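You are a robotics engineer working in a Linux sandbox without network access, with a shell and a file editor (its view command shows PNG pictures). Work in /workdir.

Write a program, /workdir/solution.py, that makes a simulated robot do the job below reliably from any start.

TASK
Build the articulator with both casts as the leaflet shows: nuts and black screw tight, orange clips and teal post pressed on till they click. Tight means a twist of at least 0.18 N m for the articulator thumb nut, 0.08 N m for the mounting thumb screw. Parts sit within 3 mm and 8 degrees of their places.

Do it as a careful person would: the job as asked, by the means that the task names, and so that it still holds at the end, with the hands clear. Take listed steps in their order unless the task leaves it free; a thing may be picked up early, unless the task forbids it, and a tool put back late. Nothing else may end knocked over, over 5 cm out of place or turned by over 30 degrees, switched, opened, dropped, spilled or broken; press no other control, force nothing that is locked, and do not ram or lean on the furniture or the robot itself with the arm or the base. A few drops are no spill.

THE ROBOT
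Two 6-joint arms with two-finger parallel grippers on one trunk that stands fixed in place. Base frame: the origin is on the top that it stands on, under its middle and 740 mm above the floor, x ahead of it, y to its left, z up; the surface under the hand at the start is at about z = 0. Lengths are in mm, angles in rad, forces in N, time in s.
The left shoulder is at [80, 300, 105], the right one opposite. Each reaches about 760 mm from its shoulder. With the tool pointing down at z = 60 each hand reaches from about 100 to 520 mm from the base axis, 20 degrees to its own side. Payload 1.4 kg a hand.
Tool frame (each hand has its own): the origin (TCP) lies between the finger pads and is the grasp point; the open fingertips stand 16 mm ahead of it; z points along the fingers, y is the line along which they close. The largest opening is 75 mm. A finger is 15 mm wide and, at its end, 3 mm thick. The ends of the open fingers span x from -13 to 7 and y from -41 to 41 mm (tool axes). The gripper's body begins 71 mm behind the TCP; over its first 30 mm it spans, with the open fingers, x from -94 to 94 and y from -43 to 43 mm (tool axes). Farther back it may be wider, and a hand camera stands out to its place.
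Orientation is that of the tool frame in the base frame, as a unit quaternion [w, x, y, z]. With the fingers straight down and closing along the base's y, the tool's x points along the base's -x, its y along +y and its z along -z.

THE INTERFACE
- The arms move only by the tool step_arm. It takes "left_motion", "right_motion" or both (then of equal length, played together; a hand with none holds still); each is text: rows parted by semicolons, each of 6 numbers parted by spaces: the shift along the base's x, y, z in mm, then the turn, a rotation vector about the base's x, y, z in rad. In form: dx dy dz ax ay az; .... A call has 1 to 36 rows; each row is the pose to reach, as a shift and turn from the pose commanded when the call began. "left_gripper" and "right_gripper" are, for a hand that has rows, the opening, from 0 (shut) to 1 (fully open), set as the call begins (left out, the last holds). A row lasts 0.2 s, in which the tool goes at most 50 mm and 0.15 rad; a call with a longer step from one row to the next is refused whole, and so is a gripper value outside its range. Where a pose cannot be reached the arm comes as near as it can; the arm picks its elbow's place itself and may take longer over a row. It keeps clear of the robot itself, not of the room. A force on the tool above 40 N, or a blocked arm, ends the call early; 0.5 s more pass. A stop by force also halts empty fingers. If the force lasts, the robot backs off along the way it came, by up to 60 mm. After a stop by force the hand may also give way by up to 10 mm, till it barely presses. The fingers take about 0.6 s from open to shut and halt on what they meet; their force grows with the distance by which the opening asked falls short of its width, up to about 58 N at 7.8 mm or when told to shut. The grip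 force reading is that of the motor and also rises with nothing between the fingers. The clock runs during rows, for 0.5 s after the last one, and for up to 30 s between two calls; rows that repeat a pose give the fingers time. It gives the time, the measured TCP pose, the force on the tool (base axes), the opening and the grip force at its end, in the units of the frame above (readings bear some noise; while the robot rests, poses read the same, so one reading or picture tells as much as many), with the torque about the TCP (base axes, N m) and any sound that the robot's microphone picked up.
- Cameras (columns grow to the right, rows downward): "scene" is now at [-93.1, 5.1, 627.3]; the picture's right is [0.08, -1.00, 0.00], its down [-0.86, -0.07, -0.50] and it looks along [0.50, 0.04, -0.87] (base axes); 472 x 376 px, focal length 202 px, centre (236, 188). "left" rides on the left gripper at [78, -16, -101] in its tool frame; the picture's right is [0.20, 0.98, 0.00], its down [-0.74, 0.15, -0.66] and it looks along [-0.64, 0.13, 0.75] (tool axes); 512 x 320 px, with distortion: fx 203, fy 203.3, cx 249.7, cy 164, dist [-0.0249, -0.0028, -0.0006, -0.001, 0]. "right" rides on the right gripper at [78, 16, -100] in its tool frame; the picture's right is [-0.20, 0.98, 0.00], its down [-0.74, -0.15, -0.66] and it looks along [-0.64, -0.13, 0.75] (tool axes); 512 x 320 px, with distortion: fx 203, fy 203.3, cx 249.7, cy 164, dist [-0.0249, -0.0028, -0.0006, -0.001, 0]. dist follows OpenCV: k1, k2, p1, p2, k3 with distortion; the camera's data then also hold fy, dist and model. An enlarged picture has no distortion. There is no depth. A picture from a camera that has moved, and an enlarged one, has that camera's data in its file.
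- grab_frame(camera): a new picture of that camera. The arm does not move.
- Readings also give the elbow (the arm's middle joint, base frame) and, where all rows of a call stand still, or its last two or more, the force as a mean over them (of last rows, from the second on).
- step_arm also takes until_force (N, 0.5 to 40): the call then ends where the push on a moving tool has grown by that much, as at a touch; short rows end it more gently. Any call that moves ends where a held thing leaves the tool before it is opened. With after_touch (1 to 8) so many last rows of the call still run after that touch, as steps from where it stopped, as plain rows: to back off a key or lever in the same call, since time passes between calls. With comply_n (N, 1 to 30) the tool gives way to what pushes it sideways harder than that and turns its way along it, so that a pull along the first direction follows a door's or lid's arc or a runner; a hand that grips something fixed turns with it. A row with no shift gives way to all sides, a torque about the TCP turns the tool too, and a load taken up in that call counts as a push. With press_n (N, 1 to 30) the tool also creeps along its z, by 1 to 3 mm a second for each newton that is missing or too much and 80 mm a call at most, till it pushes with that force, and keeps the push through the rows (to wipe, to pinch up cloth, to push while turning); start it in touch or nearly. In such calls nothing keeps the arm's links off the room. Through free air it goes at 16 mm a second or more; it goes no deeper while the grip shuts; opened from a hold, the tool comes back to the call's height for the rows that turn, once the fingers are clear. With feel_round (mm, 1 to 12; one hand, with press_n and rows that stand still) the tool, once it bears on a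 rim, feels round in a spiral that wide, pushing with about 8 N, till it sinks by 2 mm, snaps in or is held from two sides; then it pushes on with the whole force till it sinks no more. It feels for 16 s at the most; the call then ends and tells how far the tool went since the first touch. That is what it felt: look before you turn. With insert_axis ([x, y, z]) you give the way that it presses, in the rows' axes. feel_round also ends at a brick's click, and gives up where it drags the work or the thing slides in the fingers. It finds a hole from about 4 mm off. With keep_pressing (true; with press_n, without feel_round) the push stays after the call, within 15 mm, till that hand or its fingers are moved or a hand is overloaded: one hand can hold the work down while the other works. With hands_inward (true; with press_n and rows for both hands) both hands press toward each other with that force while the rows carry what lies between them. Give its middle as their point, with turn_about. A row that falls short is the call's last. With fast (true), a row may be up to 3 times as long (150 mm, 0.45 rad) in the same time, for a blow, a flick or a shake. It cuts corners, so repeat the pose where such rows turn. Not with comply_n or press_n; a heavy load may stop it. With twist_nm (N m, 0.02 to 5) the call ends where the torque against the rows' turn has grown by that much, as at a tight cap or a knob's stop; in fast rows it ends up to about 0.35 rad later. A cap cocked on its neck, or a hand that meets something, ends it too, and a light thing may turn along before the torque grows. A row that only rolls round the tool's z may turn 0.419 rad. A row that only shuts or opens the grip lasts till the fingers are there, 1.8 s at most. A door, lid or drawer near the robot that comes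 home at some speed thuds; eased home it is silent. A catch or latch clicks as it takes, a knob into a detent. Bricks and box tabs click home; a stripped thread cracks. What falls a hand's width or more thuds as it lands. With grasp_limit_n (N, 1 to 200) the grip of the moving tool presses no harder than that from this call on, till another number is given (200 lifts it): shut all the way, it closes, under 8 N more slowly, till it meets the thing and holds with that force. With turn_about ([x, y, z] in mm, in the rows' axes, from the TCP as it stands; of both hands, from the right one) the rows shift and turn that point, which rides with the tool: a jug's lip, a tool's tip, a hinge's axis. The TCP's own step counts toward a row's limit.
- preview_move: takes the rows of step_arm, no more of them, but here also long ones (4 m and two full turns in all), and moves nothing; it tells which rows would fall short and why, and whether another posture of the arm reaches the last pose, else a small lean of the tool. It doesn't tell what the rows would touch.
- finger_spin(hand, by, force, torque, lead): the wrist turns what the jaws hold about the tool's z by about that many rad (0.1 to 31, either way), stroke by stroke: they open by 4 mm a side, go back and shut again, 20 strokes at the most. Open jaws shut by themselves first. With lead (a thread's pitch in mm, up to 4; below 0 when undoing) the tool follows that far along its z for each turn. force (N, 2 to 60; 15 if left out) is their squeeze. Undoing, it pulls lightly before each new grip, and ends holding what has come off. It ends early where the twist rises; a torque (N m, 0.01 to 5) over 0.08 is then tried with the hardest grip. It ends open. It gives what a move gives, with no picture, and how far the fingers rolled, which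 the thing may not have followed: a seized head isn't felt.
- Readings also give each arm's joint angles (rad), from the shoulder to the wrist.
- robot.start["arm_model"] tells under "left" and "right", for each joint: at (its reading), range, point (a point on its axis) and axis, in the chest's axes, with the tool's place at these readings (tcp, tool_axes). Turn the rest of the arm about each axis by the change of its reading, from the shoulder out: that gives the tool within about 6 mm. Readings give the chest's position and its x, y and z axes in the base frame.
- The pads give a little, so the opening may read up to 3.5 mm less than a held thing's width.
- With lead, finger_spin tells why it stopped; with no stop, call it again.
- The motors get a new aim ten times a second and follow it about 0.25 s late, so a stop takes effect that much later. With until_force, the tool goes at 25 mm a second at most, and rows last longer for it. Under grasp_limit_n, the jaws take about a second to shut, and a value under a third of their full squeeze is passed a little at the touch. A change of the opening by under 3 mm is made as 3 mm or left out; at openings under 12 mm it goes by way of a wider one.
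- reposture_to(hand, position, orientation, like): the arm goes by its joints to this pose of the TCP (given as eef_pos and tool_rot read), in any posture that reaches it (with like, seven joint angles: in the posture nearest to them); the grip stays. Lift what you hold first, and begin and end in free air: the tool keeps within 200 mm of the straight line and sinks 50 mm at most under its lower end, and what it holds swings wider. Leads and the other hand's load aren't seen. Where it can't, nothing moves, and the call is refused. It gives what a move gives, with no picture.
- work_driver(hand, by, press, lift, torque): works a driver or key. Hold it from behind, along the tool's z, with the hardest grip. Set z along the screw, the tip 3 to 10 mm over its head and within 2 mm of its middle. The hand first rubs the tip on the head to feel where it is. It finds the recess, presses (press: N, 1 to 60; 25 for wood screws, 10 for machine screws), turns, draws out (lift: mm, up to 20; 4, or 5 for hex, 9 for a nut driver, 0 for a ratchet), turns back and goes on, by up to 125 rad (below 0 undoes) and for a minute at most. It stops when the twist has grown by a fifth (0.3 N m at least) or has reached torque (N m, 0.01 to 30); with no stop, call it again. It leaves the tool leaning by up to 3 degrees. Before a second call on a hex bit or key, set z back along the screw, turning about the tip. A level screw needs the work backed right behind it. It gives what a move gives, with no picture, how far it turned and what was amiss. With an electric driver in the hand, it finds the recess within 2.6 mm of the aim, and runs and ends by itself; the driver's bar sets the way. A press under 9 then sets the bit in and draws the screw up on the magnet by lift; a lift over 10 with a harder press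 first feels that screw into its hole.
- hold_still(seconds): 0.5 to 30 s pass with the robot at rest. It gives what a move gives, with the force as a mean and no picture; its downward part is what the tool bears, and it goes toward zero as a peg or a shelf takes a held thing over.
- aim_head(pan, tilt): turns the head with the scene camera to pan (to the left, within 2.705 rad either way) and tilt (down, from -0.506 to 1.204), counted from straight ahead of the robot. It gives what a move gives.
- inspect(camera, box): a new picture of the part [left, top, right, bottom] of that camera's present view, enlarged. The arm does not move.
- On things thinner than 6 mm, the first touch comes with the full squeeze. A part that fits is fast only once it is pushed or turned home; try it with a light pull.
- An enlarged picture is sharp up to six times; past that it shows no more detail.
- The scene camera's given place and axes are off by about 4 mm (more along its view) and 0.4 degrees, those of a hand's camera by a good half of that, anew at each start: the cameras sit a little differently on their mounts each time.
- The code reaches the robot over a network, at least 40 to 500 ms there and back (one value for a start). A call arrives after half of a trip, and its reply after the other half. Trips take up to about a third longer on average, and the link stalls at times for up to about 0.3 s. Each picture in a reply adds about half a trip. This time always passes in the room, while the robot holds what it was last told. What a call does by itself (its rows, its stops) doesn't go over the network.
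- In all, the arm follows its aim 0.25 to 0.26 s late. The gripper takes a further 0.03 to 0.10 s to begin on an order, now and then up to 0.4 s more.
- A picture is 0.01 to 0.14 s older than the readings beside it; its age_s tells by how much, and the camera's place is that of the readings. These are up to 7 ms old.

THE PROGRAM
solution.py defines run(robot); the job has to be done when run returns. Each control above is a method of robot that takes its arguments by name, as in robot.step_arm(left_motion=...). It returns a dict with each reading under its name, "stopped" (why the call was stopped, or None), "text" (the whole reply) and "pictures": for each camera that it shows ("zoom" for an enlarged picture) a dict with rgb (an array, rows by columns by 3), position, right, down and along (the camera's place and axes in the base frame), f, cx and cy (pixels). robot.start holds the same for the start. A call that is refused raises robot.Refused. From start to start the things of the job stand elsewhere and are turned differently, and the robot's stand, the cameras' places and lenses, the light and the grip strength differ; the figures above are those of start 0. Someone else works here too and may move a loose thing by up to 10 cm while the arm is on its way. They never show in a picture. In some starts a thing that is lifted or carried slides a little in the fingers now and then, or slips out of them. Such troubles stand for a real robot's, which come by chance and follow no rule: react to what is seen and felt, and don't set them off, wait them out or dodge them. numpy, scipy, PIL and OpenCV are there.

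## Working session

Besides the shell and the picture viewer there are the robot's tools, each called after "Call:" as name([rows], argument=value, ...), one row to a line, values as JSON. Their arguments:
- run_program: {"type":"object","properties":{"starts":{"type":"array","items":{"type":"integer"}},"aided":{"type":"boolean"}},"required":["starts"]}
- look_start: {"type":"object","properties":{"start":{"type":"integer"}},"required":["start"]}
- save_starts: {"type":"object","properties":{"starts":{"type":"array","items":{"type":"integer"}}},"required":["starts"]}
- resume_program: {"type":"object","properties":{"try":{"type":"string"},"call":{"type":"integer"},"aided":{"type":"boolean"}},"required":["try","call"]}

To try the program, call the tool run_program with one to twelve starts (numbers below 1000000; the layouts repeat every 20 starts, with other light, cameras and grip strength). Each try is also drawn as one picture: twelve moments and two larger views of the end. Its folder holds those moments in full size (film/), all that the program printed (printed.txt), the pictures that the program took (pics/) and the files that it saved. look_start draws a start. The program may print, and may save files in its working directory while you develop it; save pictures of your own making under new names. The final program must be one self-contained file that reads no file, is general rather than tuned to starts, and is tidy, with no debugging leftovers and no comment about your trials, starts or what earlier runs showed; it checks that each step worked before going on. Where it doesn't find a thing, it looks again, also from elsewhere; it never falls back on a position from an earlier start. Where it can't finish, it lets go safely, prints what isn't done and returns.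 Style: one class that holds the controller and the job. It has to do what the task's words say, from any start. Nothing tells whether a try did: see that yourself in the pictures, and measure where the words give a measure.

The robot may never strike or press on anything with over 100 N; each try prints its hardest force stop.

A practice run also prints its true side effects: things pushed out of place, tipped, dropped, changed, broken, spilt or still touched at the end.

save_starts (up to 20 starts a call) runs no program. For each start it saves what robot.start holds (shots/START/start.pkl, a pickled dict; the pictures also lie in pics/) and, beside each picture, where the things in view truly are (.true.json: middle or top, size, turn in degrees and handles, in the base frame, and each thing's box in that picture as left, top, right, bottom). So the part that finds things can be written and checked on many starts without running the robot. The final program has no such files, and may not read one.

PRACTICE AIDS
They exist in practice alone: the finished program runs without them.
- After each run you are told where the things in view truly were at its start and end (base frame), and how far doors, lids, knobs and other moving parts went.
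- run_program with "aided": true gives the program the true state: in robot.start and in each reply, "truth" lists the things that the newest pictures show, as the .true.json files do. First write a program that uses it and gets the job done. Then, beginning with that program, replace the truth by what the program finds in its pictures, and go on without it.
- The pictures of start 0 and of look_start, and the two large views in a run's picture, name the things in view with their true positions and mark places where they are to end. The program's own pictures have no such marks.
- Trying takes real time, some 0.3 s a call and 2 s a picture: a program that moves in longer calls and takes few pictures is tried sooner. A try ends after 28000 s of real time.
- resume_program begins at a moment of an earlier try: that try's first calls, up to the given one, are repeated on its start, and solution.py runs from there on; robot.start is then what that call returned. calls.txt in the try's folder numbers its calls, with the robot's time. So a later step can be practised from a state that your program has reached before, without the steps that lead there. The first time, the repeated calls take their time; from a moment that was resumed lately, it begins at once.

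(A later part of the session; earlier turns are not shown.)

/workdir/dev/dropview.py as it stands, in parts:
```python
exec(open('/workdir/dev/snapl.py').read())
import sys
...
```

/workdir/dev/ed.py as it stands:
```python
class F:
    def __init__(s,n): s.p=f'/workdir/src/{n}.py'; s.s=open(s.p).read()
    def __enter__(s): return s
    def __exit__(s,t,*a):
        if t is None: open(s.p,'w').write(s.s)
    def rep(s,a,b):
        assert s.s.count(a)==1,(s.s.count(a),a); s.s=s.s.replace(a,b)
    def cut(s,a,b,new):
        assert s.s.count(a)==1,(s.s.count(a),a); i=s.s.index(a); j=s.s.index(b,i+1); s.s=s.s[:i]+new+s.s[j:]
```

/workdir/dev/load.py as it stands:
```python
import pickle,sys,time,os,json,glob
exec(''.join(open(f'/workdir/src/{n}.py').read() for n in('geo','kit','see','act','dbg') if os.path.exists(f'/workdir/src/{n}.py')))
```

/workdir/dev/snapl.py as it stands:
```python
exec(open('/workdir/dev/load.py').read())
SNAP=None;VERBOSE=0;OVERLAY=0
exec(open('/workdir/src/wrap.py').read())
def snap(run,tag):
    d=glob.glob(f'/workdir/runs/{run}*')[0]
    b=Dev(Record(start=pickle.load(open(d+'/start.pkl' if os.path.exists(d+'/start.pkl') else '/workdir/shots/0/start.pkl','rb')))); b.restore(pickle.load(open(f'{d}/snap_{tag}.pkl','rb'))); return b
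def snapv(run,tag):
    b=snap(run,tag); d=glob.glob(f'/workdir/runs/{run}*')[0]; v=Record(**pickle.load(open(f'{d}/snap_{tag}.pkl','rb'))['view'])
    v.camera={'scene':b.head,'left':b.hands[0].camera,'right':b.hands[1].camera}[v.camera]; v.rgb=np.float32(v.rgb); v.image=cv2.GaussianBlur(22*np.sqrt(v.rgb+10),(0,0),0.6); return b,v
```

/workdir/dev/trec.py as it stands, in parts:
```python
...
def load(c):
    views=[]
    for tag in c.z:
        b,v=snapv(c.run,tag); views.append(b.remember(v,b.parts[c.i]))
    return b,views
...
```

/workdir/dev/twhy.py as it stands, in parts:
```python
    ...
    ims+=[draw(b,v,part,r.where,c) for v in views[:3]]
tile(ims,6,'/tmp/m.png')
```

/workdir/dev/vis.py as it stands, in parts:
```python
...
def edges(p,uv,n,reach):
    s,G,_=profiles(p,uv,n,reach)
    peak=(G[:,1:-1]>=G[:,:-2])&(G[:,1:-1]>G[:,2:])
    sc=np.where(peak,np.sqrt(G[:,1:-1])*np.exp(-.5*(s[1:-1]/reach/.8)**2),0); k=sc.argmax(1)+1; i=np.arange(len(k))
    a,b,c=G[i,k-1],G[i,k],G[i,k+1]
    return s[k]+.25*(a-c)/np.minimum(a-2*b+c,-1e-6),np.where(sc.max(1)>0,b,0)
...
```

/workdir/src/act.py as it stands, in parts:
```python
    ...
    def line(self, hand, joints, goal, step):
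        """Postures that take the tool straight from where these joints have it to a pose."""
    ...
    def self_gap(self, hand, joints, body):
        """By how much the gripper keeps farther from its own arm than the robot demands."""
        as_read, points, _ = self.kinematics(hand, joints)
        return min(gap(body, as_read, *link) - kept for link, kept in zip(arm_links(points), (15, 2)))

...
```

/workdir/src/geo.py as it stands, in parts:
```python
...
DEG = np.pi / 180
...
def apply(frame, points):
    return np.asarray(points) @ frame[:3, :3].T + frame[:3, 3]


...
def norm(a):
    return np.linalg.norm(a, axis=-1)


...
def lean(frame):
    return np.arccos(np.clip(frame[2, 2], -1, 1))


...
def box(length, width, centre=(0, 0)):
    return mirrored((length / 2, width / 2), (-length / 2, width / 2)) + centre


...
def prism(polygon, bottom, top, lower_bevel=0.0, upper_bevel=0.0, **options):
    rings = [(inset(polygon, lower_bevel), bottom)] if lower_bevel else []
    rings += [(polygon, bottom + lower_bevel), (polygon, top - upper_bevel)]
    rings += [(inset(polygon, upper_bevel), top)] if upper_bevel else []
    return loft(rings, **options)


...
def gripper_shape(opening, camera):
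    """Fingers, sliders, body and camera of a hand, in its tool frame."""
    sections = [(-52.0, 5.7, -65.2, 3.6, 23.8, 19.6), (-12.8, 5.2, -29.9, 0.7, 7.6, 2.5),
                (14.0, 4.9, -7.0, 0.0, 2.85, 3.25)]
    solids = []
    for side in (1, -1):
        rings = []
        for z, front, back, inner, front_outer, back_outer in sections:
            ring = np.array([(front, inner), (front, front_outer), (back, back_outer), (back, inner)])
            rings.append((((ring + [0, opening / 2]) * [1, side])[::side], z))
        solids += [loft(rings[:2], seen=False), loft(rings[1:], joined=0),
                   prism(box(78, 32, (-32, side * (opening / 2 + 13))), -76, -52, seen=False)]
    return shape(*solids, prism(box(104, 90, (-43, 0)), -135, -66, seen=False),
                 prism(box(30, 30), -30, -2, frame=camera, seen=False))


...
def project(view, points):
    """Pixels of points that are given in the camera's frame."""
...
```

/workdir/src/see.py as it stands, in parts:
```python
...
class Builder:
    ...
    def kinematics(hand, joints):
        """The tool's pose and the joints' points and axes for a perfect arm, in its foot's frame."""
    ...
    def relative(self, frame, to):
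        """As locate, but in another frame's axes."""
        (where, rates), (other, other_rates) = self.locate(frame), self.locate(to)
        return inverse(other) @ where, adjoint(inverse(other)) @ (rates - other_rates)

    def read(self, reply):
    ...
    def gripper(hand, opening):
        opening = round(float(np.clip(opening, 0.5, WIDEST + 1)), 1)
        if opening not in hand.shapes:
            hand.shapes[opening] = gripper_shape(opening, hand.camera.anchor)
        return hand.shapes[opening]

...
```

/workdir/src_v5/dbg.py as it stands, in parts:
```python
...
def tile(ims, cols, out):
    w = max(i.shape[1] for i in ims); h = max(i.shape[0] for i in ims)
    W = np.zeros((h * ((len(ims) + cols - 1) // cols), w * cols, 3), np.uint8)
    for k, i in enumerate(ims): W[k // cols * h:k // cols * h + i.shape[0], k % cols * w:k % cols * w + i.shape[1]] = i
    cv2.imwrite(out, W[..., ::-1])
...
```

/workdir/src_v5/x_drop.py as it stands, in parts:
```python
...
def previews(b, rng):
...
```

```bash
cd /workdir && cat > /tmp/r.py <<'E'
exec(open('/workdir/dev/snapl.py').read())
ims=[]
for tag in ('g0','g1','g2','h0','h1','h2'):
    b,v=snapv('031',tag); L=b.hands[0]; F=b.relative(L,v.camera)[0]
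    c=project(v,apply(F,[-10,0,-70])); z=apply(F,[-10,0,-70])[2]; s=150*v.focal[0]/z; k=250/s
    im=cv2.warpAffine(np.uint8(255*(v.rgb/255)**.6),np.array([[k,0,250-c[0]*k],[0,k,250-c[1]*k]]),(500,500),flags=cv2.INTER_CUBIC)
    for sd in L.body.solids:
        P=(project(v,apply(F,sd.vertices))-c)*k+250
        for a,e in sd.edges[:,:2]: cv2.line(im,tuple(map(int,P[a])),tuple(map(int,P[e])),(255,60,60),1)
    ims.append(im)
tile(ims,3,'/tmp/m.png')
import re,collections
P=pickle.load(open(glob.glob('/workdir/runs/031*')[0]+'/previews.pkl','rb'))
print(collections.Counter(re.sub(r'[\d.]+','N',p[3])[:170] for p in P).most_common(6))
E
python3 /tmp/r.py
```

```text
[('every row is in reach', 382), ('left hand would fall short: row N (row N: joint N at its end (N is at the shoulder); short by N mm and N rad; another posture of the arm reaches the last pose)', 34), ('right hand would fall short: row N (row N: joint N at its end (N is at the shoulder); short by N mm and N rad; another posture of the arm reaches the last pose)', 30), ('right hand would fall short: row N, N (row N: joint N at its end (N is at the shoulder); short by N mm and N rad; another posture of the arm reaches the last pose)', 23), ('left hand would fall short: row N, N (row N: joint N at its end (N is at the shoulder); short by N mm and N rad; another posture of the arm reaches the last pose)', 20), ("left hand would fall short: row N (row N: the arm would meet the robot's body; short by N mm and N rad; no clear posture reaches the last pose from here; it does with the", 13)]
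```

View /tmp/m.png

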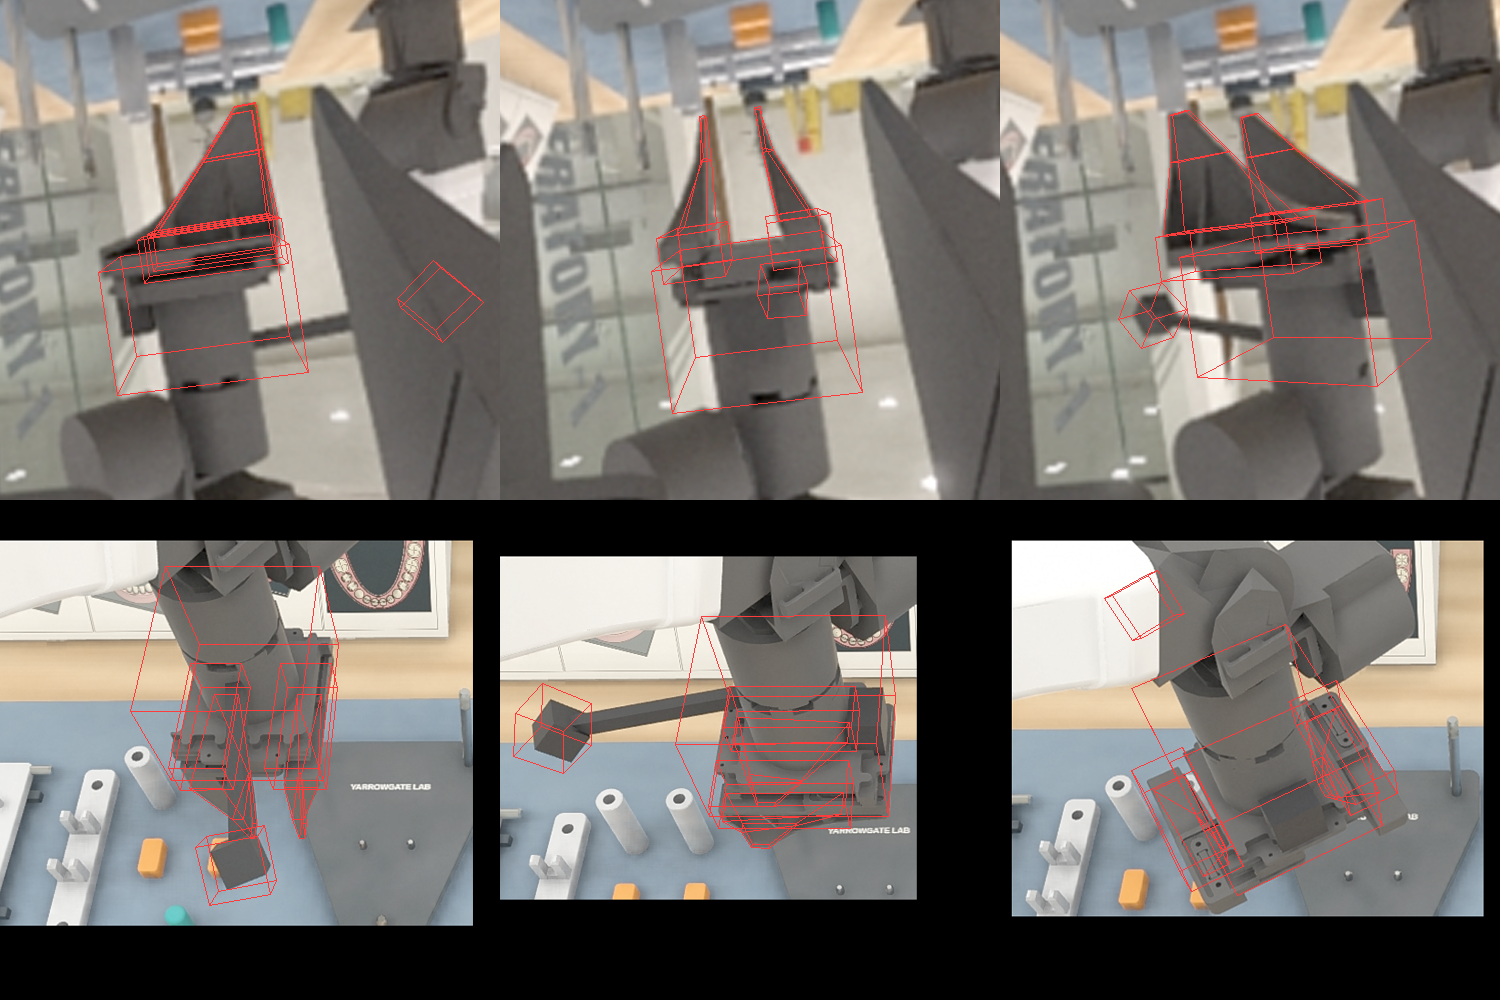

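```bash
cd /workdir && python3 - <<'E'
exec(open('/workdir/dev/ed.py').read())
with F('geo') as f:
    f.rep("prism(box(78, 32, (-32, side * (opening / 2 + 13))), -76, -52, seen=False)]","prism(box(101, 30, (-43.5, side * (opening / 2 + 13))), -76, -53, seen=False)]")
E
cat > /tmp/r.py <<'E'
exec(open('/workdir/dev/snapl.py').read())
import re
b=snap('031','end'); P=pickle.load(open(glob.glob('/workdir/runs/031*')[0]+'/previews.pkl','rb')); rows=[]
for n,w,j,t in P:
    h=b.hands[n=='right']; T,pts,_=b.kinematics(h,j); T=h.foot.anchor@T; pts=apply(h.foot.anchor,pts); body=b.gripper(h,w)
    if 'joint' in t: continue
    C=apply(T,body.points); cam=apply(T,body.solids[-1].vertices); fin=apply(T,np.vstack([s.vertices for s in body.solids[:-1]]))
    rows.append((('body' in t)*1,norm(C[:,:2]).min(),norm(pts[3:,:2]).min(),cam[:,2].min(),fin[:,2].min(),b.self_gap(h,j,body),pts[3:,2].min(),T[2,3],180-lean(T)/DEG,*T[:2,3],t))
for r in sorted([r for r in rows if r[0]],key=lambda r:r[1]): print(np.round(r[1:-1]).astype(int),re.findall(r'row ([\d, ]+) \(.*?short by ([\d.]+) mm and ([\d.]+)',r[-1]))
A=np.array([r[:-1] for r in rows if not r[0]]); print(len(A)); 
for c in range(1,7): print(c,np.sort(A[:,c])[:12].round())
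E
python3 /tmp/r.py
```

```text
[  2  61  31  10  35 151  25  42 102 -71] [('2', '78.0', '0.0')]
[  2  48 133   6  35 135  21  16  78 -29] [('2', '51.0', '0.0')]
[  3  86  66  39  35 183  55  40 140 -62] [('2', '31.0', '0.0')]
[  3  65  72  30  35 180  47  34 119  18] [('2', '59.0', '0.0')]
[  4 101  61   1  35 154  17  25 126 -29] [('2', '42.0', '0.0')]
[  5  35 143   7  35 116  25  30 139 -50] [('2', '33.0', '0.0')]
[  5  30 119  -1  35 136  15  10 100 -11] [('2', '51.0', '0.0')]
[  5  39 137  25  35 167  41   6  93 -22] [('2', '30.0', '0.0')]
[  6  35 140 -23  35  67  27  54  96  18] [('1, 2', '33.0', '0.332')]
[  9  44  56  10  35 160  26  32  96  47] [('2', '86.0', '0.0')]
[ 10  94  24  -1  35 141  13  41 142  53] [('2', '41.0', '0.0')]
[ 12   6  76  96  35 216 110  58  82 -69] [('2', '75.0', '0.0')]
[ 13  62 146  14  35 134  31  24  99   2] [('2', '22.0', '0.0')]
[ 18  48  35  18  35 158  34  44 122  65] [('2', '68.0', '0.0')]
[ 21  60 156  25  35 147  42  22 119 -76] [('2', '8.0', '0.0')]
[ 29  79  18  43  35 160  55  59  87 128] [('2', '25.0', '0.0')]
[ 34  78   1   6  35 134  20  53 171  84] [('2', '24.0', '0.0')]
[ 37  44  16  39  35 156  51  59 143 108] [('2', '27.0', '0.0')]
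[ 41  52   4  25  35 144  37  58 129 -76] [('2', '42.0', '0.0')]
[ 67 164  42  19   9 161  33  41 102 -70] [('2', '8.0', '0.0')]
[ 81 191  69  -4  14 150  12  19 126 179] [('2', '8.0', '0.0')]
[ 110  178   95   23    9  176   38   19   84 -171] [('2', '10.0', '0.0')]
[128 123 143  -2   9  94  21  40 168 235] [('2', '20.0', '0.0')]
[ 137  156  117  -15   13  108    1   20  152 -229] [('2', '9.0', '0.0')]
[ 186  272   35   -7   24  141    8   33  226 -198] [('2', '17.0', '0.0')]
[ 385  432   11    1   15  137   15   47  124 -444] [('1, 2', '117.0', '0.332')]
[430 491 141 -20  35  68  22  51 141 448] [('1, 2', '119.0', '1.187')]
382
1 [ 2.  4.  8. 14. 21. 23. 27. 29. 32. 33. 34. 35.]
2 [62. 67. 72. 73. 78. 78. 79. 81. 81. 82. 88. 88.]
3 [-13. -12.  -7.  -5.  -5.  -3.   3.   5.   5.   5.   6.   7.]
4 [-24. -23. -20. -19. -19. -17. -16. -15. -15. -15. -14. -13.]
5 [ 5.  7.  8.  8.  8.  9. 10. 10. 13. 13. 13. 13.]
6 [60. 64. 78. 88. 89. 90. 91. 93. 96. 97. 97. 99.]
```

```bash
cd /workdir && wc -l src/*.py && ls dev runs | head -120
```

```text
   889 src/act.py
    17 src/dbg.py
     4 src/end.py
   357 src/geo.py
   116 src/kit.py
   600 src/see.py
   132 src/wrap.py
    25 src/x_body.py
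    76 src/x_drop.py
    25 src/x_hold.py
    32 src/x_nut.py
    41 src/x_p.py
    40 src/x_rec.py
    16 src/x_s.py
    28 src/x_spin.py
    16 src/x_t.py
  2414 total
dev:
armfit.py
armfit2.py
ba.py
ba2.py
base.py
cams.pkl
cases.py
colours.py
dead.py
det.py
drops.py
dropview.py
ed.py
exp1.py
exp2.py
exp3.py
exp4.py
exp5.py
fing.py
fing2.py
fing3.py
finger.pkl
fit.pkl
kin.py
load.py
make.py
mk.py
models.py
mont.py
mount.pkl
off.py
snapl.py
stiff.py
t1.py
t1b.py
t2.py
t3.py
t4.py
t5.py
t6.py
t7.py
tfp.py
tgl.py
tplan.py
trec.py
twhy.py
view.py
vis.py

runs:
002_start1
003_start0
004_start0
005_start0
006_start1
007_start1
008_start2
009_start0
010_start0
011_start0
012_start0
013_start0
014_start0
015_start0
016_start0
017_start0
018_start0
019_start0
020_start0
021_start0
022_start0
023_start0
024_start21
024_start22
024_start23
025_start23
026_start23
027_start24
027_start25
027_start26
027_start27
027_start28
027_start29
028_start0
028_start1
028_start2
028_start3
028_start4
028_start5
029_start10
029_start11
029_start6
029_start7
029_start8
029_start9
030_start0
030_start1
030_start2
030_start3
031_start3
```

```bash
cd /workdir && cat src/geo.py src/kit.py
```

```text
"""Builds the dental articulator with both casts, in the order of its leaflet.

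Every thing is modelled as a few convex solids. One Kalman filter holds the poses of all things together
with the errors of both arms and of the cameras, and is corrected by fitting the models' outlines to the
edges in each picture. Lengths are in mm and angles in rad, unless a name or comment says degrees.
"""
from itertools import product
from types import SimpleNamespace as Record

import cv2
import numpy as np
from scipy.ndimage import uniform_filter

DEG = np.pi / 180


# ---------------------------------------------------------------------------------------------- poses

def turn(vector):
    return cv2.Rodrigues(np.array(vector, float))[0]


def rotvec(rotation):
    return cv2.Rodrigues(np.ascontiguousarray(rotation[:3, :3]))[0].ravel()


def pose(shift=(0, 0, 0), rotation=np.eye(3)):
    result = np.eye(4)
    result[:3, :3], result[:3, 3] = rotation, shift
    return result


def twist(six):
    return pose(six[:3], turn(six[3:]))


def flat(x, y, z, yaw=0.0):
    return twist([x, y, z, 0, 0, yaw])


def up(height):
    return pose((0, 0, height))


def inverse(frame):
    return pose(-frame[:3, :3].T @ frame[:3, 3], frame[:3, :3].T)


def apply(frame, points):
    return np.asarray(points) @ frame[:3, :3].T + frame[:3, 3]


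def skew(v):
    return np.array([[0, -v[2], v[1]], [v[2], 0, -v[0]], [-v[1], v[0], 0]])


def cross(a, b):
    return a[..., [1, 2, 0]] * b[..., [2, 0, 1]] - a[..., [2, 0, 1]] * b[..., [1, 2, 0]]


def adjoint(frame):
    """Carries a twist (shift, turn) from a frame's own axes into those of its parent."""
    result = np.zeros((6, 6))
    result[:3, :3] = result[3:, 3:] = frame[:3, :3]
    result[:3, 3:] = skew(frame[:3, 3]) @ frame[:3, :3]
    return result


def norm(a):
    return np.linalg.norm(a, axis=-1)


def unit(a):
    return a / (norm(a)[..., None] + 1e-12)


def heading(frame):
    return np.arctan2(frame[1, 0], frame[0, 0])


def lean(frame):
    return np.arccos(np.clip(frame[2, 2], -1, 1))


def all_round(count, spins):
    """Rotations that point z in so many directions spread evenly over the sphere, each with some spins about z."""
    return np.array([turn([0, 0, 2.4 * k]) @ turn([0, np.arccos(height), 0]) @ turn([0, 0, spin])
                     for k, height in enumerate(np.linspace(1, -1, count)) for spin in spins])


def pointing_down(yaw, tilt):
    """Tool orientation with the fingers down, tilted toward the direction yaw, closing across it."""
    return turn([0, 0, yaw]) @ turn([0, -tilt, 0]) @ np.diag([-1.0, 1.0, -1.0])


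def raised(tool, height):
    """A tool pose drawn back by so much, as nearly straight up as the gap between the fingers allows."""
    return pose(height * unit([0, 0, 1] - tool[2, 1] * tool[:3, 1])) @ tool


# ---------------------------------------------------------------------------------------------- solids

def circle(radius, centre=(0, 0), corners=40):
    angles = (np.arange(corners) + 0.5) * 2 * np.pi / corners
    return centre + radius * np.c_[np.cos(angles), np.sin(angles)]


def mirrored(*half):
    return np.array(list(half) + [(x, -y) for x, y in half[::-1] if y], float)


def box(length, width, centre=(0, 0)):
    return mirrored((length / 2, width / 2), (-length / 2, width / 2)) + centre


def inset(polygon, depth):
    side = unit(np.roll(polygon, -1, 0) - polygon)
    after = np.c_[side[:, 1], -side[:, 0]]
    before = np.roll(after, 1, 0)
    return polygon - depth * (after + before) / (1 + (after * before).sum(1))[:, None]


def rounded(polygon, radius):
    core = inset(polygon, radius)
    side = np.roll(core, -1, 0) - core
    after = np.arctan2(-side[:, 0], side[:, 1])
    before = np.roll(after, 1)
    angles = before[:, None] + np.linspace(0, 1, 4) * ((after - before) % (2 * np.pi))[:, None]
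    return (core[:, None] + radius * np.dstack([np.cos(angles), np.sin(angles)])).reshape(-1, 2)


def loft(rings, frame=np.eye(4), seen=True, joined=None):
    """A convex solid through rings (polygon, height). It hides what is behind it; its outline is looked
    for in pictures if seen, apart from the rim of a joined end (0: bottom, 1: top)."""
    grid = apply(frame, [np.c_[polygon, np.full(len(polygon), z)] for polygon, z in rings])
    levels, corners = grid.shape[:2]
    following = np.roll(grid, -1, 1)
    walls = cross(following[1:] - grid[:-1], grid[1:] - following[:-1]).reshape(-1, 3)
    normals = unit(np.vstack([walls, -frame[:3, 2], frame[:3, 2]]))
    vertices = grid.reshape(-1, 3)
    vertex = np.arange(levels * corners).reshape(levels, corners)
    wall, cap = vertex[:-1], len(walls)
    edges = np.vstack([
        np.c_[vertex.ravel(), np.roll(vertex, -1, 1).ravel(),
              np.r_[np.full(corners, cap), wall.ravel()], np.r_[wall.ravel(), np.full(corners, cap + 1)]],
        np.c_[wall.ravel(), vertex[1:].ravel(), wall.ravel(), np.roll(wall, 1, 1).ravel()]])
    along = [np.linspace(vertices[a], vertices[b], 1 + int(norm(vertices[a] - vertices[b]) / 5), False)
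             for a, b in edges[:, :2]]
    points = np.vstack(along)
    points = points[np.unique(np.round(points / 2.5), axis=0, return_index=True)[1]]
    if joined is not None:
        edges = edges[(edges[:, 2:] != cap + joined).all(1)]
    return Record(vertices=vertices, normals=normals, offsets=(vertices @ normals.T).max(0), edges=edges,
                  points=points, solid=True, seen=seen)


def prism(polygon, bottom, top, lower_bevel=0.0, upper_bevel=0.0, **options):
    rings = [(inset(polygon, lower_bevel), bottom)] if lower_bevel else []
    rings += [(polygon, bottom + lower_bevel), (polygon, top - upper_bevel)]
    rings += [(inset(polygon, upper_bevel), top)] if upper_bevel else []
    return loft(rings, **options)


def peg(centre, radius, bottom, shoulder, top, tip_radius):
    profile = [(radius, bottom), (radius, shoulder), (tip_radius, top)]
    return loft([(circle(r, centre, 20), z) for r, z in profile], joined=0)


def mark(polygon, height):
    """An outline, such as the rim of a hole, on the underside if height is 0 and else on an upward face."""
    index = np.arange(len(polygon))
    return Record(vertices=np.c_[polygon, np.full(len(polygon), height)], offsets=np.array([height]),
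                  normals=np.array([[0, 0, 1.0 if height else -1.0]]), points=np.zeros((0, 3)),
                  edges=np.c_[index, np.roll(index, -1), 0 * index, 0 * index], solid=False, seen=True)


def shape(*solids):
    """A body of solids. The first is its main one, whose middle counts as the body's."""
    points, main = np.vstack([solid.points for solid in solids]), solids[0].vertices
    middle = (main.min(0) + main.max(0)) / 2
    return Record(solids=solids, points=points, low=points.min(0), high=points.max(0), middle=middle,
                  size=np.ptp(main, axis=0), radius=norm(points - middle).max())


def depth_outside(body, points):
    """How far the nearest of some points, given in the body's frame, lies outside it; 50 at most."""
    near = points[((points > body.low - 25) & (points < body.high + 25)).all(1)]
    if not len(near):
        return 50.0
    return min((near @ s.normals.T - s.offsets).max(1).min() for s in body.solids if s.solid)


def gap(first, first_pose, second, second_pose):
    relative = inverse(first_pose) @ second_pose
    middle = apply(relative, (second.low + second.high) / 2)
    if norm(middle - np.clip(middle, first.low, first.high)) > norm(second.high - second.low) / 2 + 25:
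        return 50.0
    return min(depth_outside(first, apply(relative, second.points)),
               depth_outside(second, apply(inverse(relative), first.points)))


def gripper_shape(opening, camera):
    """Fingers, sliders, body and camera of a hand, in its tool frame."""
    sections = [(-52.0, 5.7, -65.2, 3.6, 23.8, 19.6), (-12.8, 5.2, -29.9, 0.7, 7.6, 2.5),
                (14.0, 4.9, -7.0, 0.0, 2.85, 3.25)]
    solids = []
    for side in (1, -1):
        rings = []
        for z, front, back, inner, front_outer, back_outer in sections:
            ring = np.array([(front, inner), (front, front_outer), (back, back_outer), (back, inner)])
            rings.append((((ring + [0, opening / 2]) * [1, side])[::side], z))
        solids += [loft(rings[:2], seen=False), loft(rings[1:], joined=0),
                   prism(box(101, 30, (-43.5, side * (opening / 2 + 13))), -76, -53, seen=False)]
    return shape(*solids, prism(box(104, 90, (-43, 0)), -135, -66, seen=False),
                 prism(box(30, 30), -30, -2, frame=camera, seen=False))


def outmost(gripper):
    """A gripper's corners in its tool frame, with the soft fingertips, and how much each may hang lower than
    thought."""
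    corners = np.vstack([solid.vertices for solid in gripper.solids])
    corners[corners[:, 2] > 13, 2] = 16
    return corners, 0.035 * (16 - corners[:, 2])


def link_shape(length, radius):
    return shape(prism(circle(radius, corners=8), -radius / 2, length + radius / 2, seen=False))


# ---------------------------------------------------------------------------------------------- pictures

def project(view, points):
    """Pixels of points that are given in the camera's frame."""
    depth = np.maximum(points[..., 2], 1e-3)
    x, y = points[..., 0] / depth, points[..., 1] / depth
    if view.distortion is not None:
        k1, k2, p1, p2 = view.distortion[:4]
        r = np.minimum(x * x + y * y, 3.0)
        radial = 1 + k1 * r + k2 * r * r
        x, y = (x * radial + 2 * p1 * x * y + p2 * (r + 2 * x * x),
                y * radial + 2 * p2 * x * y + p1 * (r + 2 * y * y))
    return np.stack([x, y], -1) * view.focal + view.centre


def in_view(view, points, pixels):
    return ((points[..., 2] > 20) & (norm(points[..., :2]) < 1.7 * points[..., 2])
            & (pixels > 3).all(-1) & (pixels < view.size - 4).all(-1))


def sample(image, pixels):
    listed = pixels.reshape(-1, 2).astype(np.float32)
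    padded = np.vstack([listed, np.zeros((1000 - len(listed) % 1000, 2), np.float32)]).reshape(-1, 1000, 2)
    values = cv2.remap(image, padded, None, cv2.INTER_LINEAR, borderMode=cv2.BORDER_REPLICATE)
    return values.reshape((-1,) + image.shape[2:])[:len(listed)].reshape(pixels.shape[:-1] + image.shape[2:])


def make_view(picture, camera):
    rgb = np.asarray(picture["rgb"], np.float32)
    return Record(camera=camera, rgb=rgb, size=np.array(rgb.shape[1::-1]), distortion=picture.get("dist"),
                  focal=np.array([picture["f"], picture.get("fy", picture["f"])]),
                  centre=np.array([picture["cx"], picture["cy"]]) - 0.5,
                  image=cv2.GaussianBlur(22 * np.sqrt(rgb + 10), (0, 0), 0.6), gradients={}, hits={})


def camera_pose(picture):
    u, _, vt = np.linalg.svd(np.c_[picture["right"], picture["down"], picture["along"]])
    return pose(picture["position"], u @ vt)


def hidden(points, bodies):
    """Which points (camera frame) lie behind one of the bodies, each a shape and its pose there."""
    result = np.zeros(len(points), bool)
    reach = norm(points)
    for body, frame in bodies:
        middle = apply(frame, (body.low + body.high) / 2)
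        near = norm(cross(points, middle)) < reach * norm(body.high - body.low) / 2
        back = inverse(frame)
        for solid in body.solids:
            index = np.flatnonzero(near & ~result)
            if not solid.solid or not len(index):
                continue
            rate = points[index] @ back[:3, :3].T @ solid.normals.T
            crossing = (solid.offsets - 0.05 - solid.normals @ back[:3, 3]) / np.where(rate, rate, 1e-9)
            enters = np.where(rate < 0, crossing, 0).max(1)
            leaves = np.where(rate >= 0, crossing, 1).min(1)
            result[index[(enters > 0) & (enters < leaves) & (enters < 0.999)]] = True
    return result


def outline(view, body, frame, spacing):
    """Points (camera frame) along a body's outline, with the outward normal of each in the picture."""
    eye = inverse(frame)[:3, 3]
    rows = [np.zeros((0, 9))]
    for solid in body.solids:
        if not solid.seen:
            continue
        facing = (solid.normals @ eye > solid.offsets)[solid.edges[:, 2:]]
        edges = solid.edges[facing[:, 0] != facing[:, 1] if solid.solid else facing[:, 0]]
        vertices = apply(frame, solid.vertices)
        a, b = vertices[edges[:, 0]], vertices[edges[:, 1]]
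        apparent = norm(cross(unit(a + b), b - a)) / np.maximum(np.maximum(a[:, 2], b[:, 2]), 60)
        ends = np.r_[0, np.cumsum(apparent * view.focal[0] / spacing)]
        places = np.arange(0.5, ends[-1])
        k = np.searchsorted(ends, places) - 1
        points = a[k] + ((places - ends[k]) / np.diff(ends)[k])[:, None] * (b - a)[k]
        rows.append(np.c_[points, unit(b - a)[k], unit(points - vertices.mean(0))])
    points, along, outward = np.split(np.vstack(rows), 3, 1)
    pixels = project(view, points)
    normals = unit(project(view, points + 0.01 * along) - pixels)[:, ::-1] * [1, -1]
    normals *= np.where(((project(view, points + 0.01 * outward) - pixels) * normals).sum(1) < 0, -1, 1)[:, None]
    keep = in_view(view, points, pixels)
    return points[keep], normals[keep]


def find_edges(view, pixels, normals, reach):
    """Offset along its normal from each pixel to the likeliest edge within its reach, and its strength."""
    span = np.ceil(reach.max()) + 1.5
    steps = np.arange(-span, span + 0.1, 0.5)
    line = pixels[:, None] + steps[:, None] * normals[:, None]
    beside = 1.2 * normals[:, None, ::-1] * [1, -1]
    colours = sample(view.image, np.stack([line - beside, line, line + beside])).mean(0)
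    strength, steps = norm(colours[:, 4:] - colours[:, :-4]), steps[3:-3]
    left, middle, right = strength[:, :-2], strength[:, 1:-1], strength[:, 2:]
    distance = np.abs(steps) / reach[:, None]
    merit = np.sqrt(middle) * np.exp(-0.8 * distance ** 2) * (middle >= left) * (middle > right) * (distance <= 1)
    best = np.arange(len(pixels)), merit.argmax(1)
    bend = np.minimum(left[best] - 2 * middle[best] + right[best], -1e-6)
    offsets = steps[best[1]] + np.clip(0.25 * (left[best] - right[best]) / bend, -0.25, 0.25)
    return offsets, middle[best] * (merit[best] > 0)


def edge_score(view, pixels, normals, blur):
    """From 0 to 1: how well outlines (last two axes of pixels) lie on edges that run the same way."""
    if blur not in view.gradients:
        smooth = cv2.GaussianBlur(view.image, (0, 0), blur)
        gx, gy = (cv2.Sobel(smooth, cv2.CV_32F, *order) * blur / 8 for order in ((1, 0), (0, 1)))
        view.gradients[blur] = np.dstack([(gx * gx).sum(2), (gx * gy).sum(2), (gy * gy).sum(2)])
    weights = np.c_[normals[:, 0] ** 2, 2 * normals[:, 0] * normals[:, 1], normals[:, 1] ** 2]
    strength = np.sqrt(np.maximum((sample(view.gradients[blur], pixels) * weights).sum(-1), 0))
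    inside = (pixels > 0).all(-1) & (pixels < view.size).all(-1)
    return np.where(inside, strength / (strength + 10), 0.25).mean(-1)


def support(hits, things, unseen=0.0):
    """The share of some things' outlines that a fit found on edges."""
    flags = np.concatenate([hits.get(thing.name, []) for thing in things])
    return flags.mean() if len(flags) >= 14 else unseen


def blueness(rgb):
    return np.log(rgb[..., 2] + 12) - np.log(rgb[..., 0] + 12)


def tints(rgb, reference):
    """Colours as red against green, blue against green and lightness, all relative to a reference."""
    ratio = np.log(rgb + 12) - np.log(reference + 12)
    return np.stack([ratio[..., 0] - ratio[..., 1], ratio[..., 2] - ratio[..., 1], ratio.mean(-1)], -1)


# ---------------------------------------------------------------------------------------------- the kit

def kind(name, *solids, **facts):
    """A kind of part. Its frame is at its foot; x points to the articulator's back when it is built in.

    symmetry  how many turns about z look alike; 0 for a round part
    rest      height of its foot over the mat where it lies ready
    rough     how far its true outline may lie from the model's
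    colour    middle and spread of its tint, relative to the mat's
    grips     (direction in degrees, x, y, width) of each way to take it; direction None means any
    spare     more such ways, with their heights, for a part that is hard to get at
    tips      height of the fingertips over its foot when it is held
    squeeze   grip force in N
    tilt      the best tilt of the hand, in degrees
    entry     how far over its seat it first meets what guides it
    span      distance from its axis of the features that must meet
    proud     how far over its place it stays until it is screwed down or pressed on
    torque    the twist in N m to tighten it with, well over what it needs
    clicks    whether it is pressed on
    on_arm    whether it goes onto or through the upper arm, which has some play
    stands    whether it can be stood on its foot
    """
    usual = dict(symmetry=1, rest=0.0, rough=0.1, spare=[], squeeze=30, tilt=15, span=0.0, proud=0.0,
                 torque=0.0, clicks=False, on_arm=False, stands=True)
    return Record(name=name, shape=shape(*solids), **{**usual, **facts})


BOTH = (1, -1)
CAST = mirrored((25, 20), (20, 27), (8, 29.5), (-19, 22), (-29, 0))
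TEETH = mirrored((17, 26), (0, 24), (-14, 17), (-23, 5))
KEY = mirrored((9.5, 12), (-9.5, 4.7))
CAST_GRIPS = [(0, 8, 0, 59), (180, 8, 0, 59), (90, -2, 0, 54), (-90, -2, 0, 54),
              (60, -1, -8, 58), (-120, -1, -8, 58), (-60, -1, 8, 58), (120, -1, 8, 58)]
GREY = ((0.15, -0.11, 0.25), (0.08, 0.07, 0.48))
WOOD = ((0.35, -0.39, 0.1), (0.06, 0.08, 0.4))
WHITE = ((0.19, -0.17, 0.45), (0.08, 0.07, 0.42))

MAT = kind("mat", prism(rounded(box(239.9, 959.6), 3), -5, 0, 0, 2.1), symmetry=2, rough=0.5,
           colour=((0, 0, -0.1), (0.08, 0.07, 0.35)))
BASE = kind(
    "base", prism(rounded(mirrored((95.8, 77.8), (51.7, 77.8), (-81.8, 23.9)), 7.7), 0, 13.9, 2.5, 0.8),
    *(peg((74, 60 * s), 4, 13.9, 103.8, 105, 2.8) for s in BOTH),
    *(peg((0, 18 * s), 3.05, 13.9, 16.2, 21, 1.5) for s in BOTH), peg((-62, 0), 4.1, 13.9, 14.4, 21, 2.5),
    colour=((0.13, -0.1, -0.4), (0.07, 0.07, 0.28)), rough=0.15)
HOLDER = kind("holder", prism(box(75.6, 31.3), 0, 21.4), symmetry=2, rough=0.4,
              colour=((0.05, -0.05, -0.8), (0.09, 0.09, 0.48)))
SLEEVE = kind(
    "sleeve", prism(circle(9.56), 0, 62, 0.67, 0.67), mark(circle(4.43), 62), mark(circle(4.43), 0),
    symmetry=0, colour=GREY, grips=[(None, 0, 0, 19)], tips=36, entry=91)
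BRIDGE = kind(
    "bridge", prism(rounded(box(150, 24), 5.7), 0, 12, 0.55, 0.55),
    *(mark(circle(4.47, (60 * s, 0)), z) for s in BOTH for z in (0, 12)),
    *(loft([(box(8.1, 6.1, (20 * s, 7.5 * t)), 12), (box(8.1, 6.1, (20 * s, 7.5 * t)), 33),
            (box(5.7, 2.2, (20 * s, 8.3 * t)), 36)], joined=0) for s in BOTH for t in BOTH),
    symmetry=2, colour=GREY, grips=[(d, x, 0, 24) for d in (0, 180) for x in (0, 10, -10)],
    spare=[(d, x, 0, 24, 6) for d in (0, 180) for x in (40, -40)], tips=1.5, squeeze=45, entry=29, span=60)
NUT = kind(
    "thumb nut", prism(circle(13.8), 5.1, 15, 0.1, 1.1), prism(circle(9.2), 0, 5.1, 0.3, joined=1),
    mark(circle(4.3), 15), mark(circle(4.3), 0),
    symmetry=0, rough=0.2, colour=((0.31, -0.64, -0.2), (0.13, 0.22, 0.45)),
    grips=[(None, 0, 0, 27.6)], tips=3, entry=9.5, proud=7.5, torque=0.3)
LOWER_PLATE = kind(
    "lower plate", prism(circle(27.95, corners=60), 0, 10, 0.1, 1),
    *(mark(circle(3.32, (0, 18 * s)), 10) for s in BOTH), prism(KEY, 10, 15, 0, 1.3, seen=False),
    mark(inset(KEY, 1.3), 15), colour=((-0.32, 0.33, -0.1), (0.16, 0.14, 0.35)),
    grips=[(None, 0, 0, 56)], tips=1.5, entry=7, span=18)
TABLE = kind(
    "pin table", prism(circle(16), 0, 13.9, 0.9, 0.8), mark(circle(5.2), 0),
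    symmetry=0, rough=0.2, colour=WHITE, grips=[(None, 0, 0, 32)], tips=2, entry=7)
LOWER_CAST = kind(
    "lower cast", prism(CAST, 0, 16.1, 0.9, 0.8), prism(TEETH, 16.1, 28, seen=False),
    colour=((0.25, -0.52, 0.15), (0.09, 0.14, 0.42)), grips=CAST_GRIPS, tips=3, entry=5, span=12)
WAX = kind(
    "wax bite", prism(rounded(mirrored((16.8, 28.5), (-3, 27.2), (-17.6, 19.9), (-25.3, 8.1)), 4.3), 0, 9, 0.7),
    rough=0.25, colour=((0.88, 0.38, 0), (0.35, 0.22, 0.5)), tips=1.5, squeeze=6, entry=5, span=20,
    grips=[(0, 8, 0, 56), (180, 8, 0, 56), (90, -4, 0, 42), (-90, -4, 0, 42)])
UPPER_CAST = kind(
    "upper cast", prism(CAST, 12.3, 28.2, 0.4, 0.7), prism(TEETH, 0, 12.3, seen=False),
    prism(KEY, 28.2, 33, 0, 1.3, seen=False), colour=WHITE, grips=CAST_GRIPS, tips=13, entry=5, span=20)
UPPER_PLATE = kind(
    "upper plate", prism(circle(27.97, corners=60), 0, 12.4, 0.15, 1.5), mark(circle(6.3), 12.4),
    mark(mirrored((-13, 6.2), (-25.4, 0)), 12.4), colour=((-0.55, -0.53, -0.17), (0.27, 0.17, 0.35)),
    grips=[(None, 0, 0, 56)], tips=2, entry=5, span=12)
ARM = kind(
    "upper arm", prism(rounded(box(155, 30.5, (1.5, 0)), 3.9), 0, 8, 0.45, 0.45),
    prism(circle(3.35, corners=20), -30.1, 30.1, 0.5, 0.5, frame=twist([74.6, 0, 4, 90 * DEG, 0, 0])),
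    peg((40, 0), 3.5, 8, 13.5, 15.7, 2.2),
    *(mark(rim, z) for rim in (circle(4.8), circle(5.3, (-62, 0))) for z in (0, 8)),
    rest=7, rough=0.15, colour=GREY, grips=[(0, 4, 0, 30.5), (180, 4, 0, 30.5)],
    spare=[(d, x, 0, 30.5, 4) for d in (0, 180) for x in (35, -30)], tips=1, squeeze=50, entry=20, span=74)
CLIP = kind(
    "clip", prism(rounded(box(27.9, 15.05), 2.9), 0, 13.1, 0.75, 0.75), mark(box(22.5, 9.5), 0),
    symmetry=2, colour=((0.62, -0.8, -0.1), (0.17, 0.32, 0.48)), grips=[(0, 0, 0, 15), (180, 0, 0, 15)],
    tips=2.5, squeeze=200, tilt=10, entry=6.5, span=10, proud=1.3, clicks=True)
POST = kind(
    "post", prism(circle(7.44), 0, 28, 0.35, 2.1), mark(circle(4.7), 0),
    symmetry=0, colour=((-0.72, -0.13, -0.35), (0.32, 0.13, 0.45)), grips=[(None, 0, 0, 15)],
    tips=10, squeeze=200, tilt=10, entry=7.5, proud=0.7, clicks=True, on_arm=True)
PIN = kind(
    "incisal pin", prism(circle(7.45), 77.9, 96, 1.7, 1.7), prism(circle(3.5, corners=20), 0, 77.9, 1, joined=1),
    symmetry=0, colour=((1.05, -0.28, -0.35), (0.32, 0.22, 0.45)), grips=[(None, 0, 0, 15)],
    spare=[(None, 0, 0, 7, z) for z in (55, 25)], tips=79, entry=75, on_arm=True, stands=False)
SCREW = kind(
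    "thumb screw", prism(circle(13.2), 14.4, 26, 0.9, 0.9), prism(circle(3, corners=20), 0, 14.4, 1, joined=1),
    symmetry=0, rest=10.5, rough=0.2, colour=((0.17, -0.15, -0.8), (0.08, 0.07, 0.42)),
    grips=[(None, 0, 0, 26.4)], tips=18, entry=6, proud=6, torque=0.2, on_arm=True, stands=False)

# The leaflet's order: each part with its place on the base as x, y, z and a turn in degrees.
LEAFLET = [
    (SLEEVE, 74, -60, 14, 0), (SLEEVE, 74, 60, 14, 0), (BRIDGE, 74, 0, 76, 90),
    (NUT, 74, 60, 88, 0), (NUT, 74, -60, 88, 0), (LOWER_PLATE, 0, 0, 14, 0), (TABLE, -62, 0, 14, 0),
    (LOWER_CAST, -2, 0, 24, 0), (WAX, -0.5, 0, 48.2, 0), (UPPER_CAST, -2, 0, 53.4, 0), (UPPER_PLATE, 0, 0, 81.4, 0),
    (ARM, 0, 0, 94, 0), (CLIP, 74, -20, 105.2, 0), (CLIP, 74, 20, 105.2, 0),
    (POST, 40, 0, 102, 0), (PIN, -62, 0, 26.5, 0), (SCREW, 0, 0, 90.5, 0)]
```

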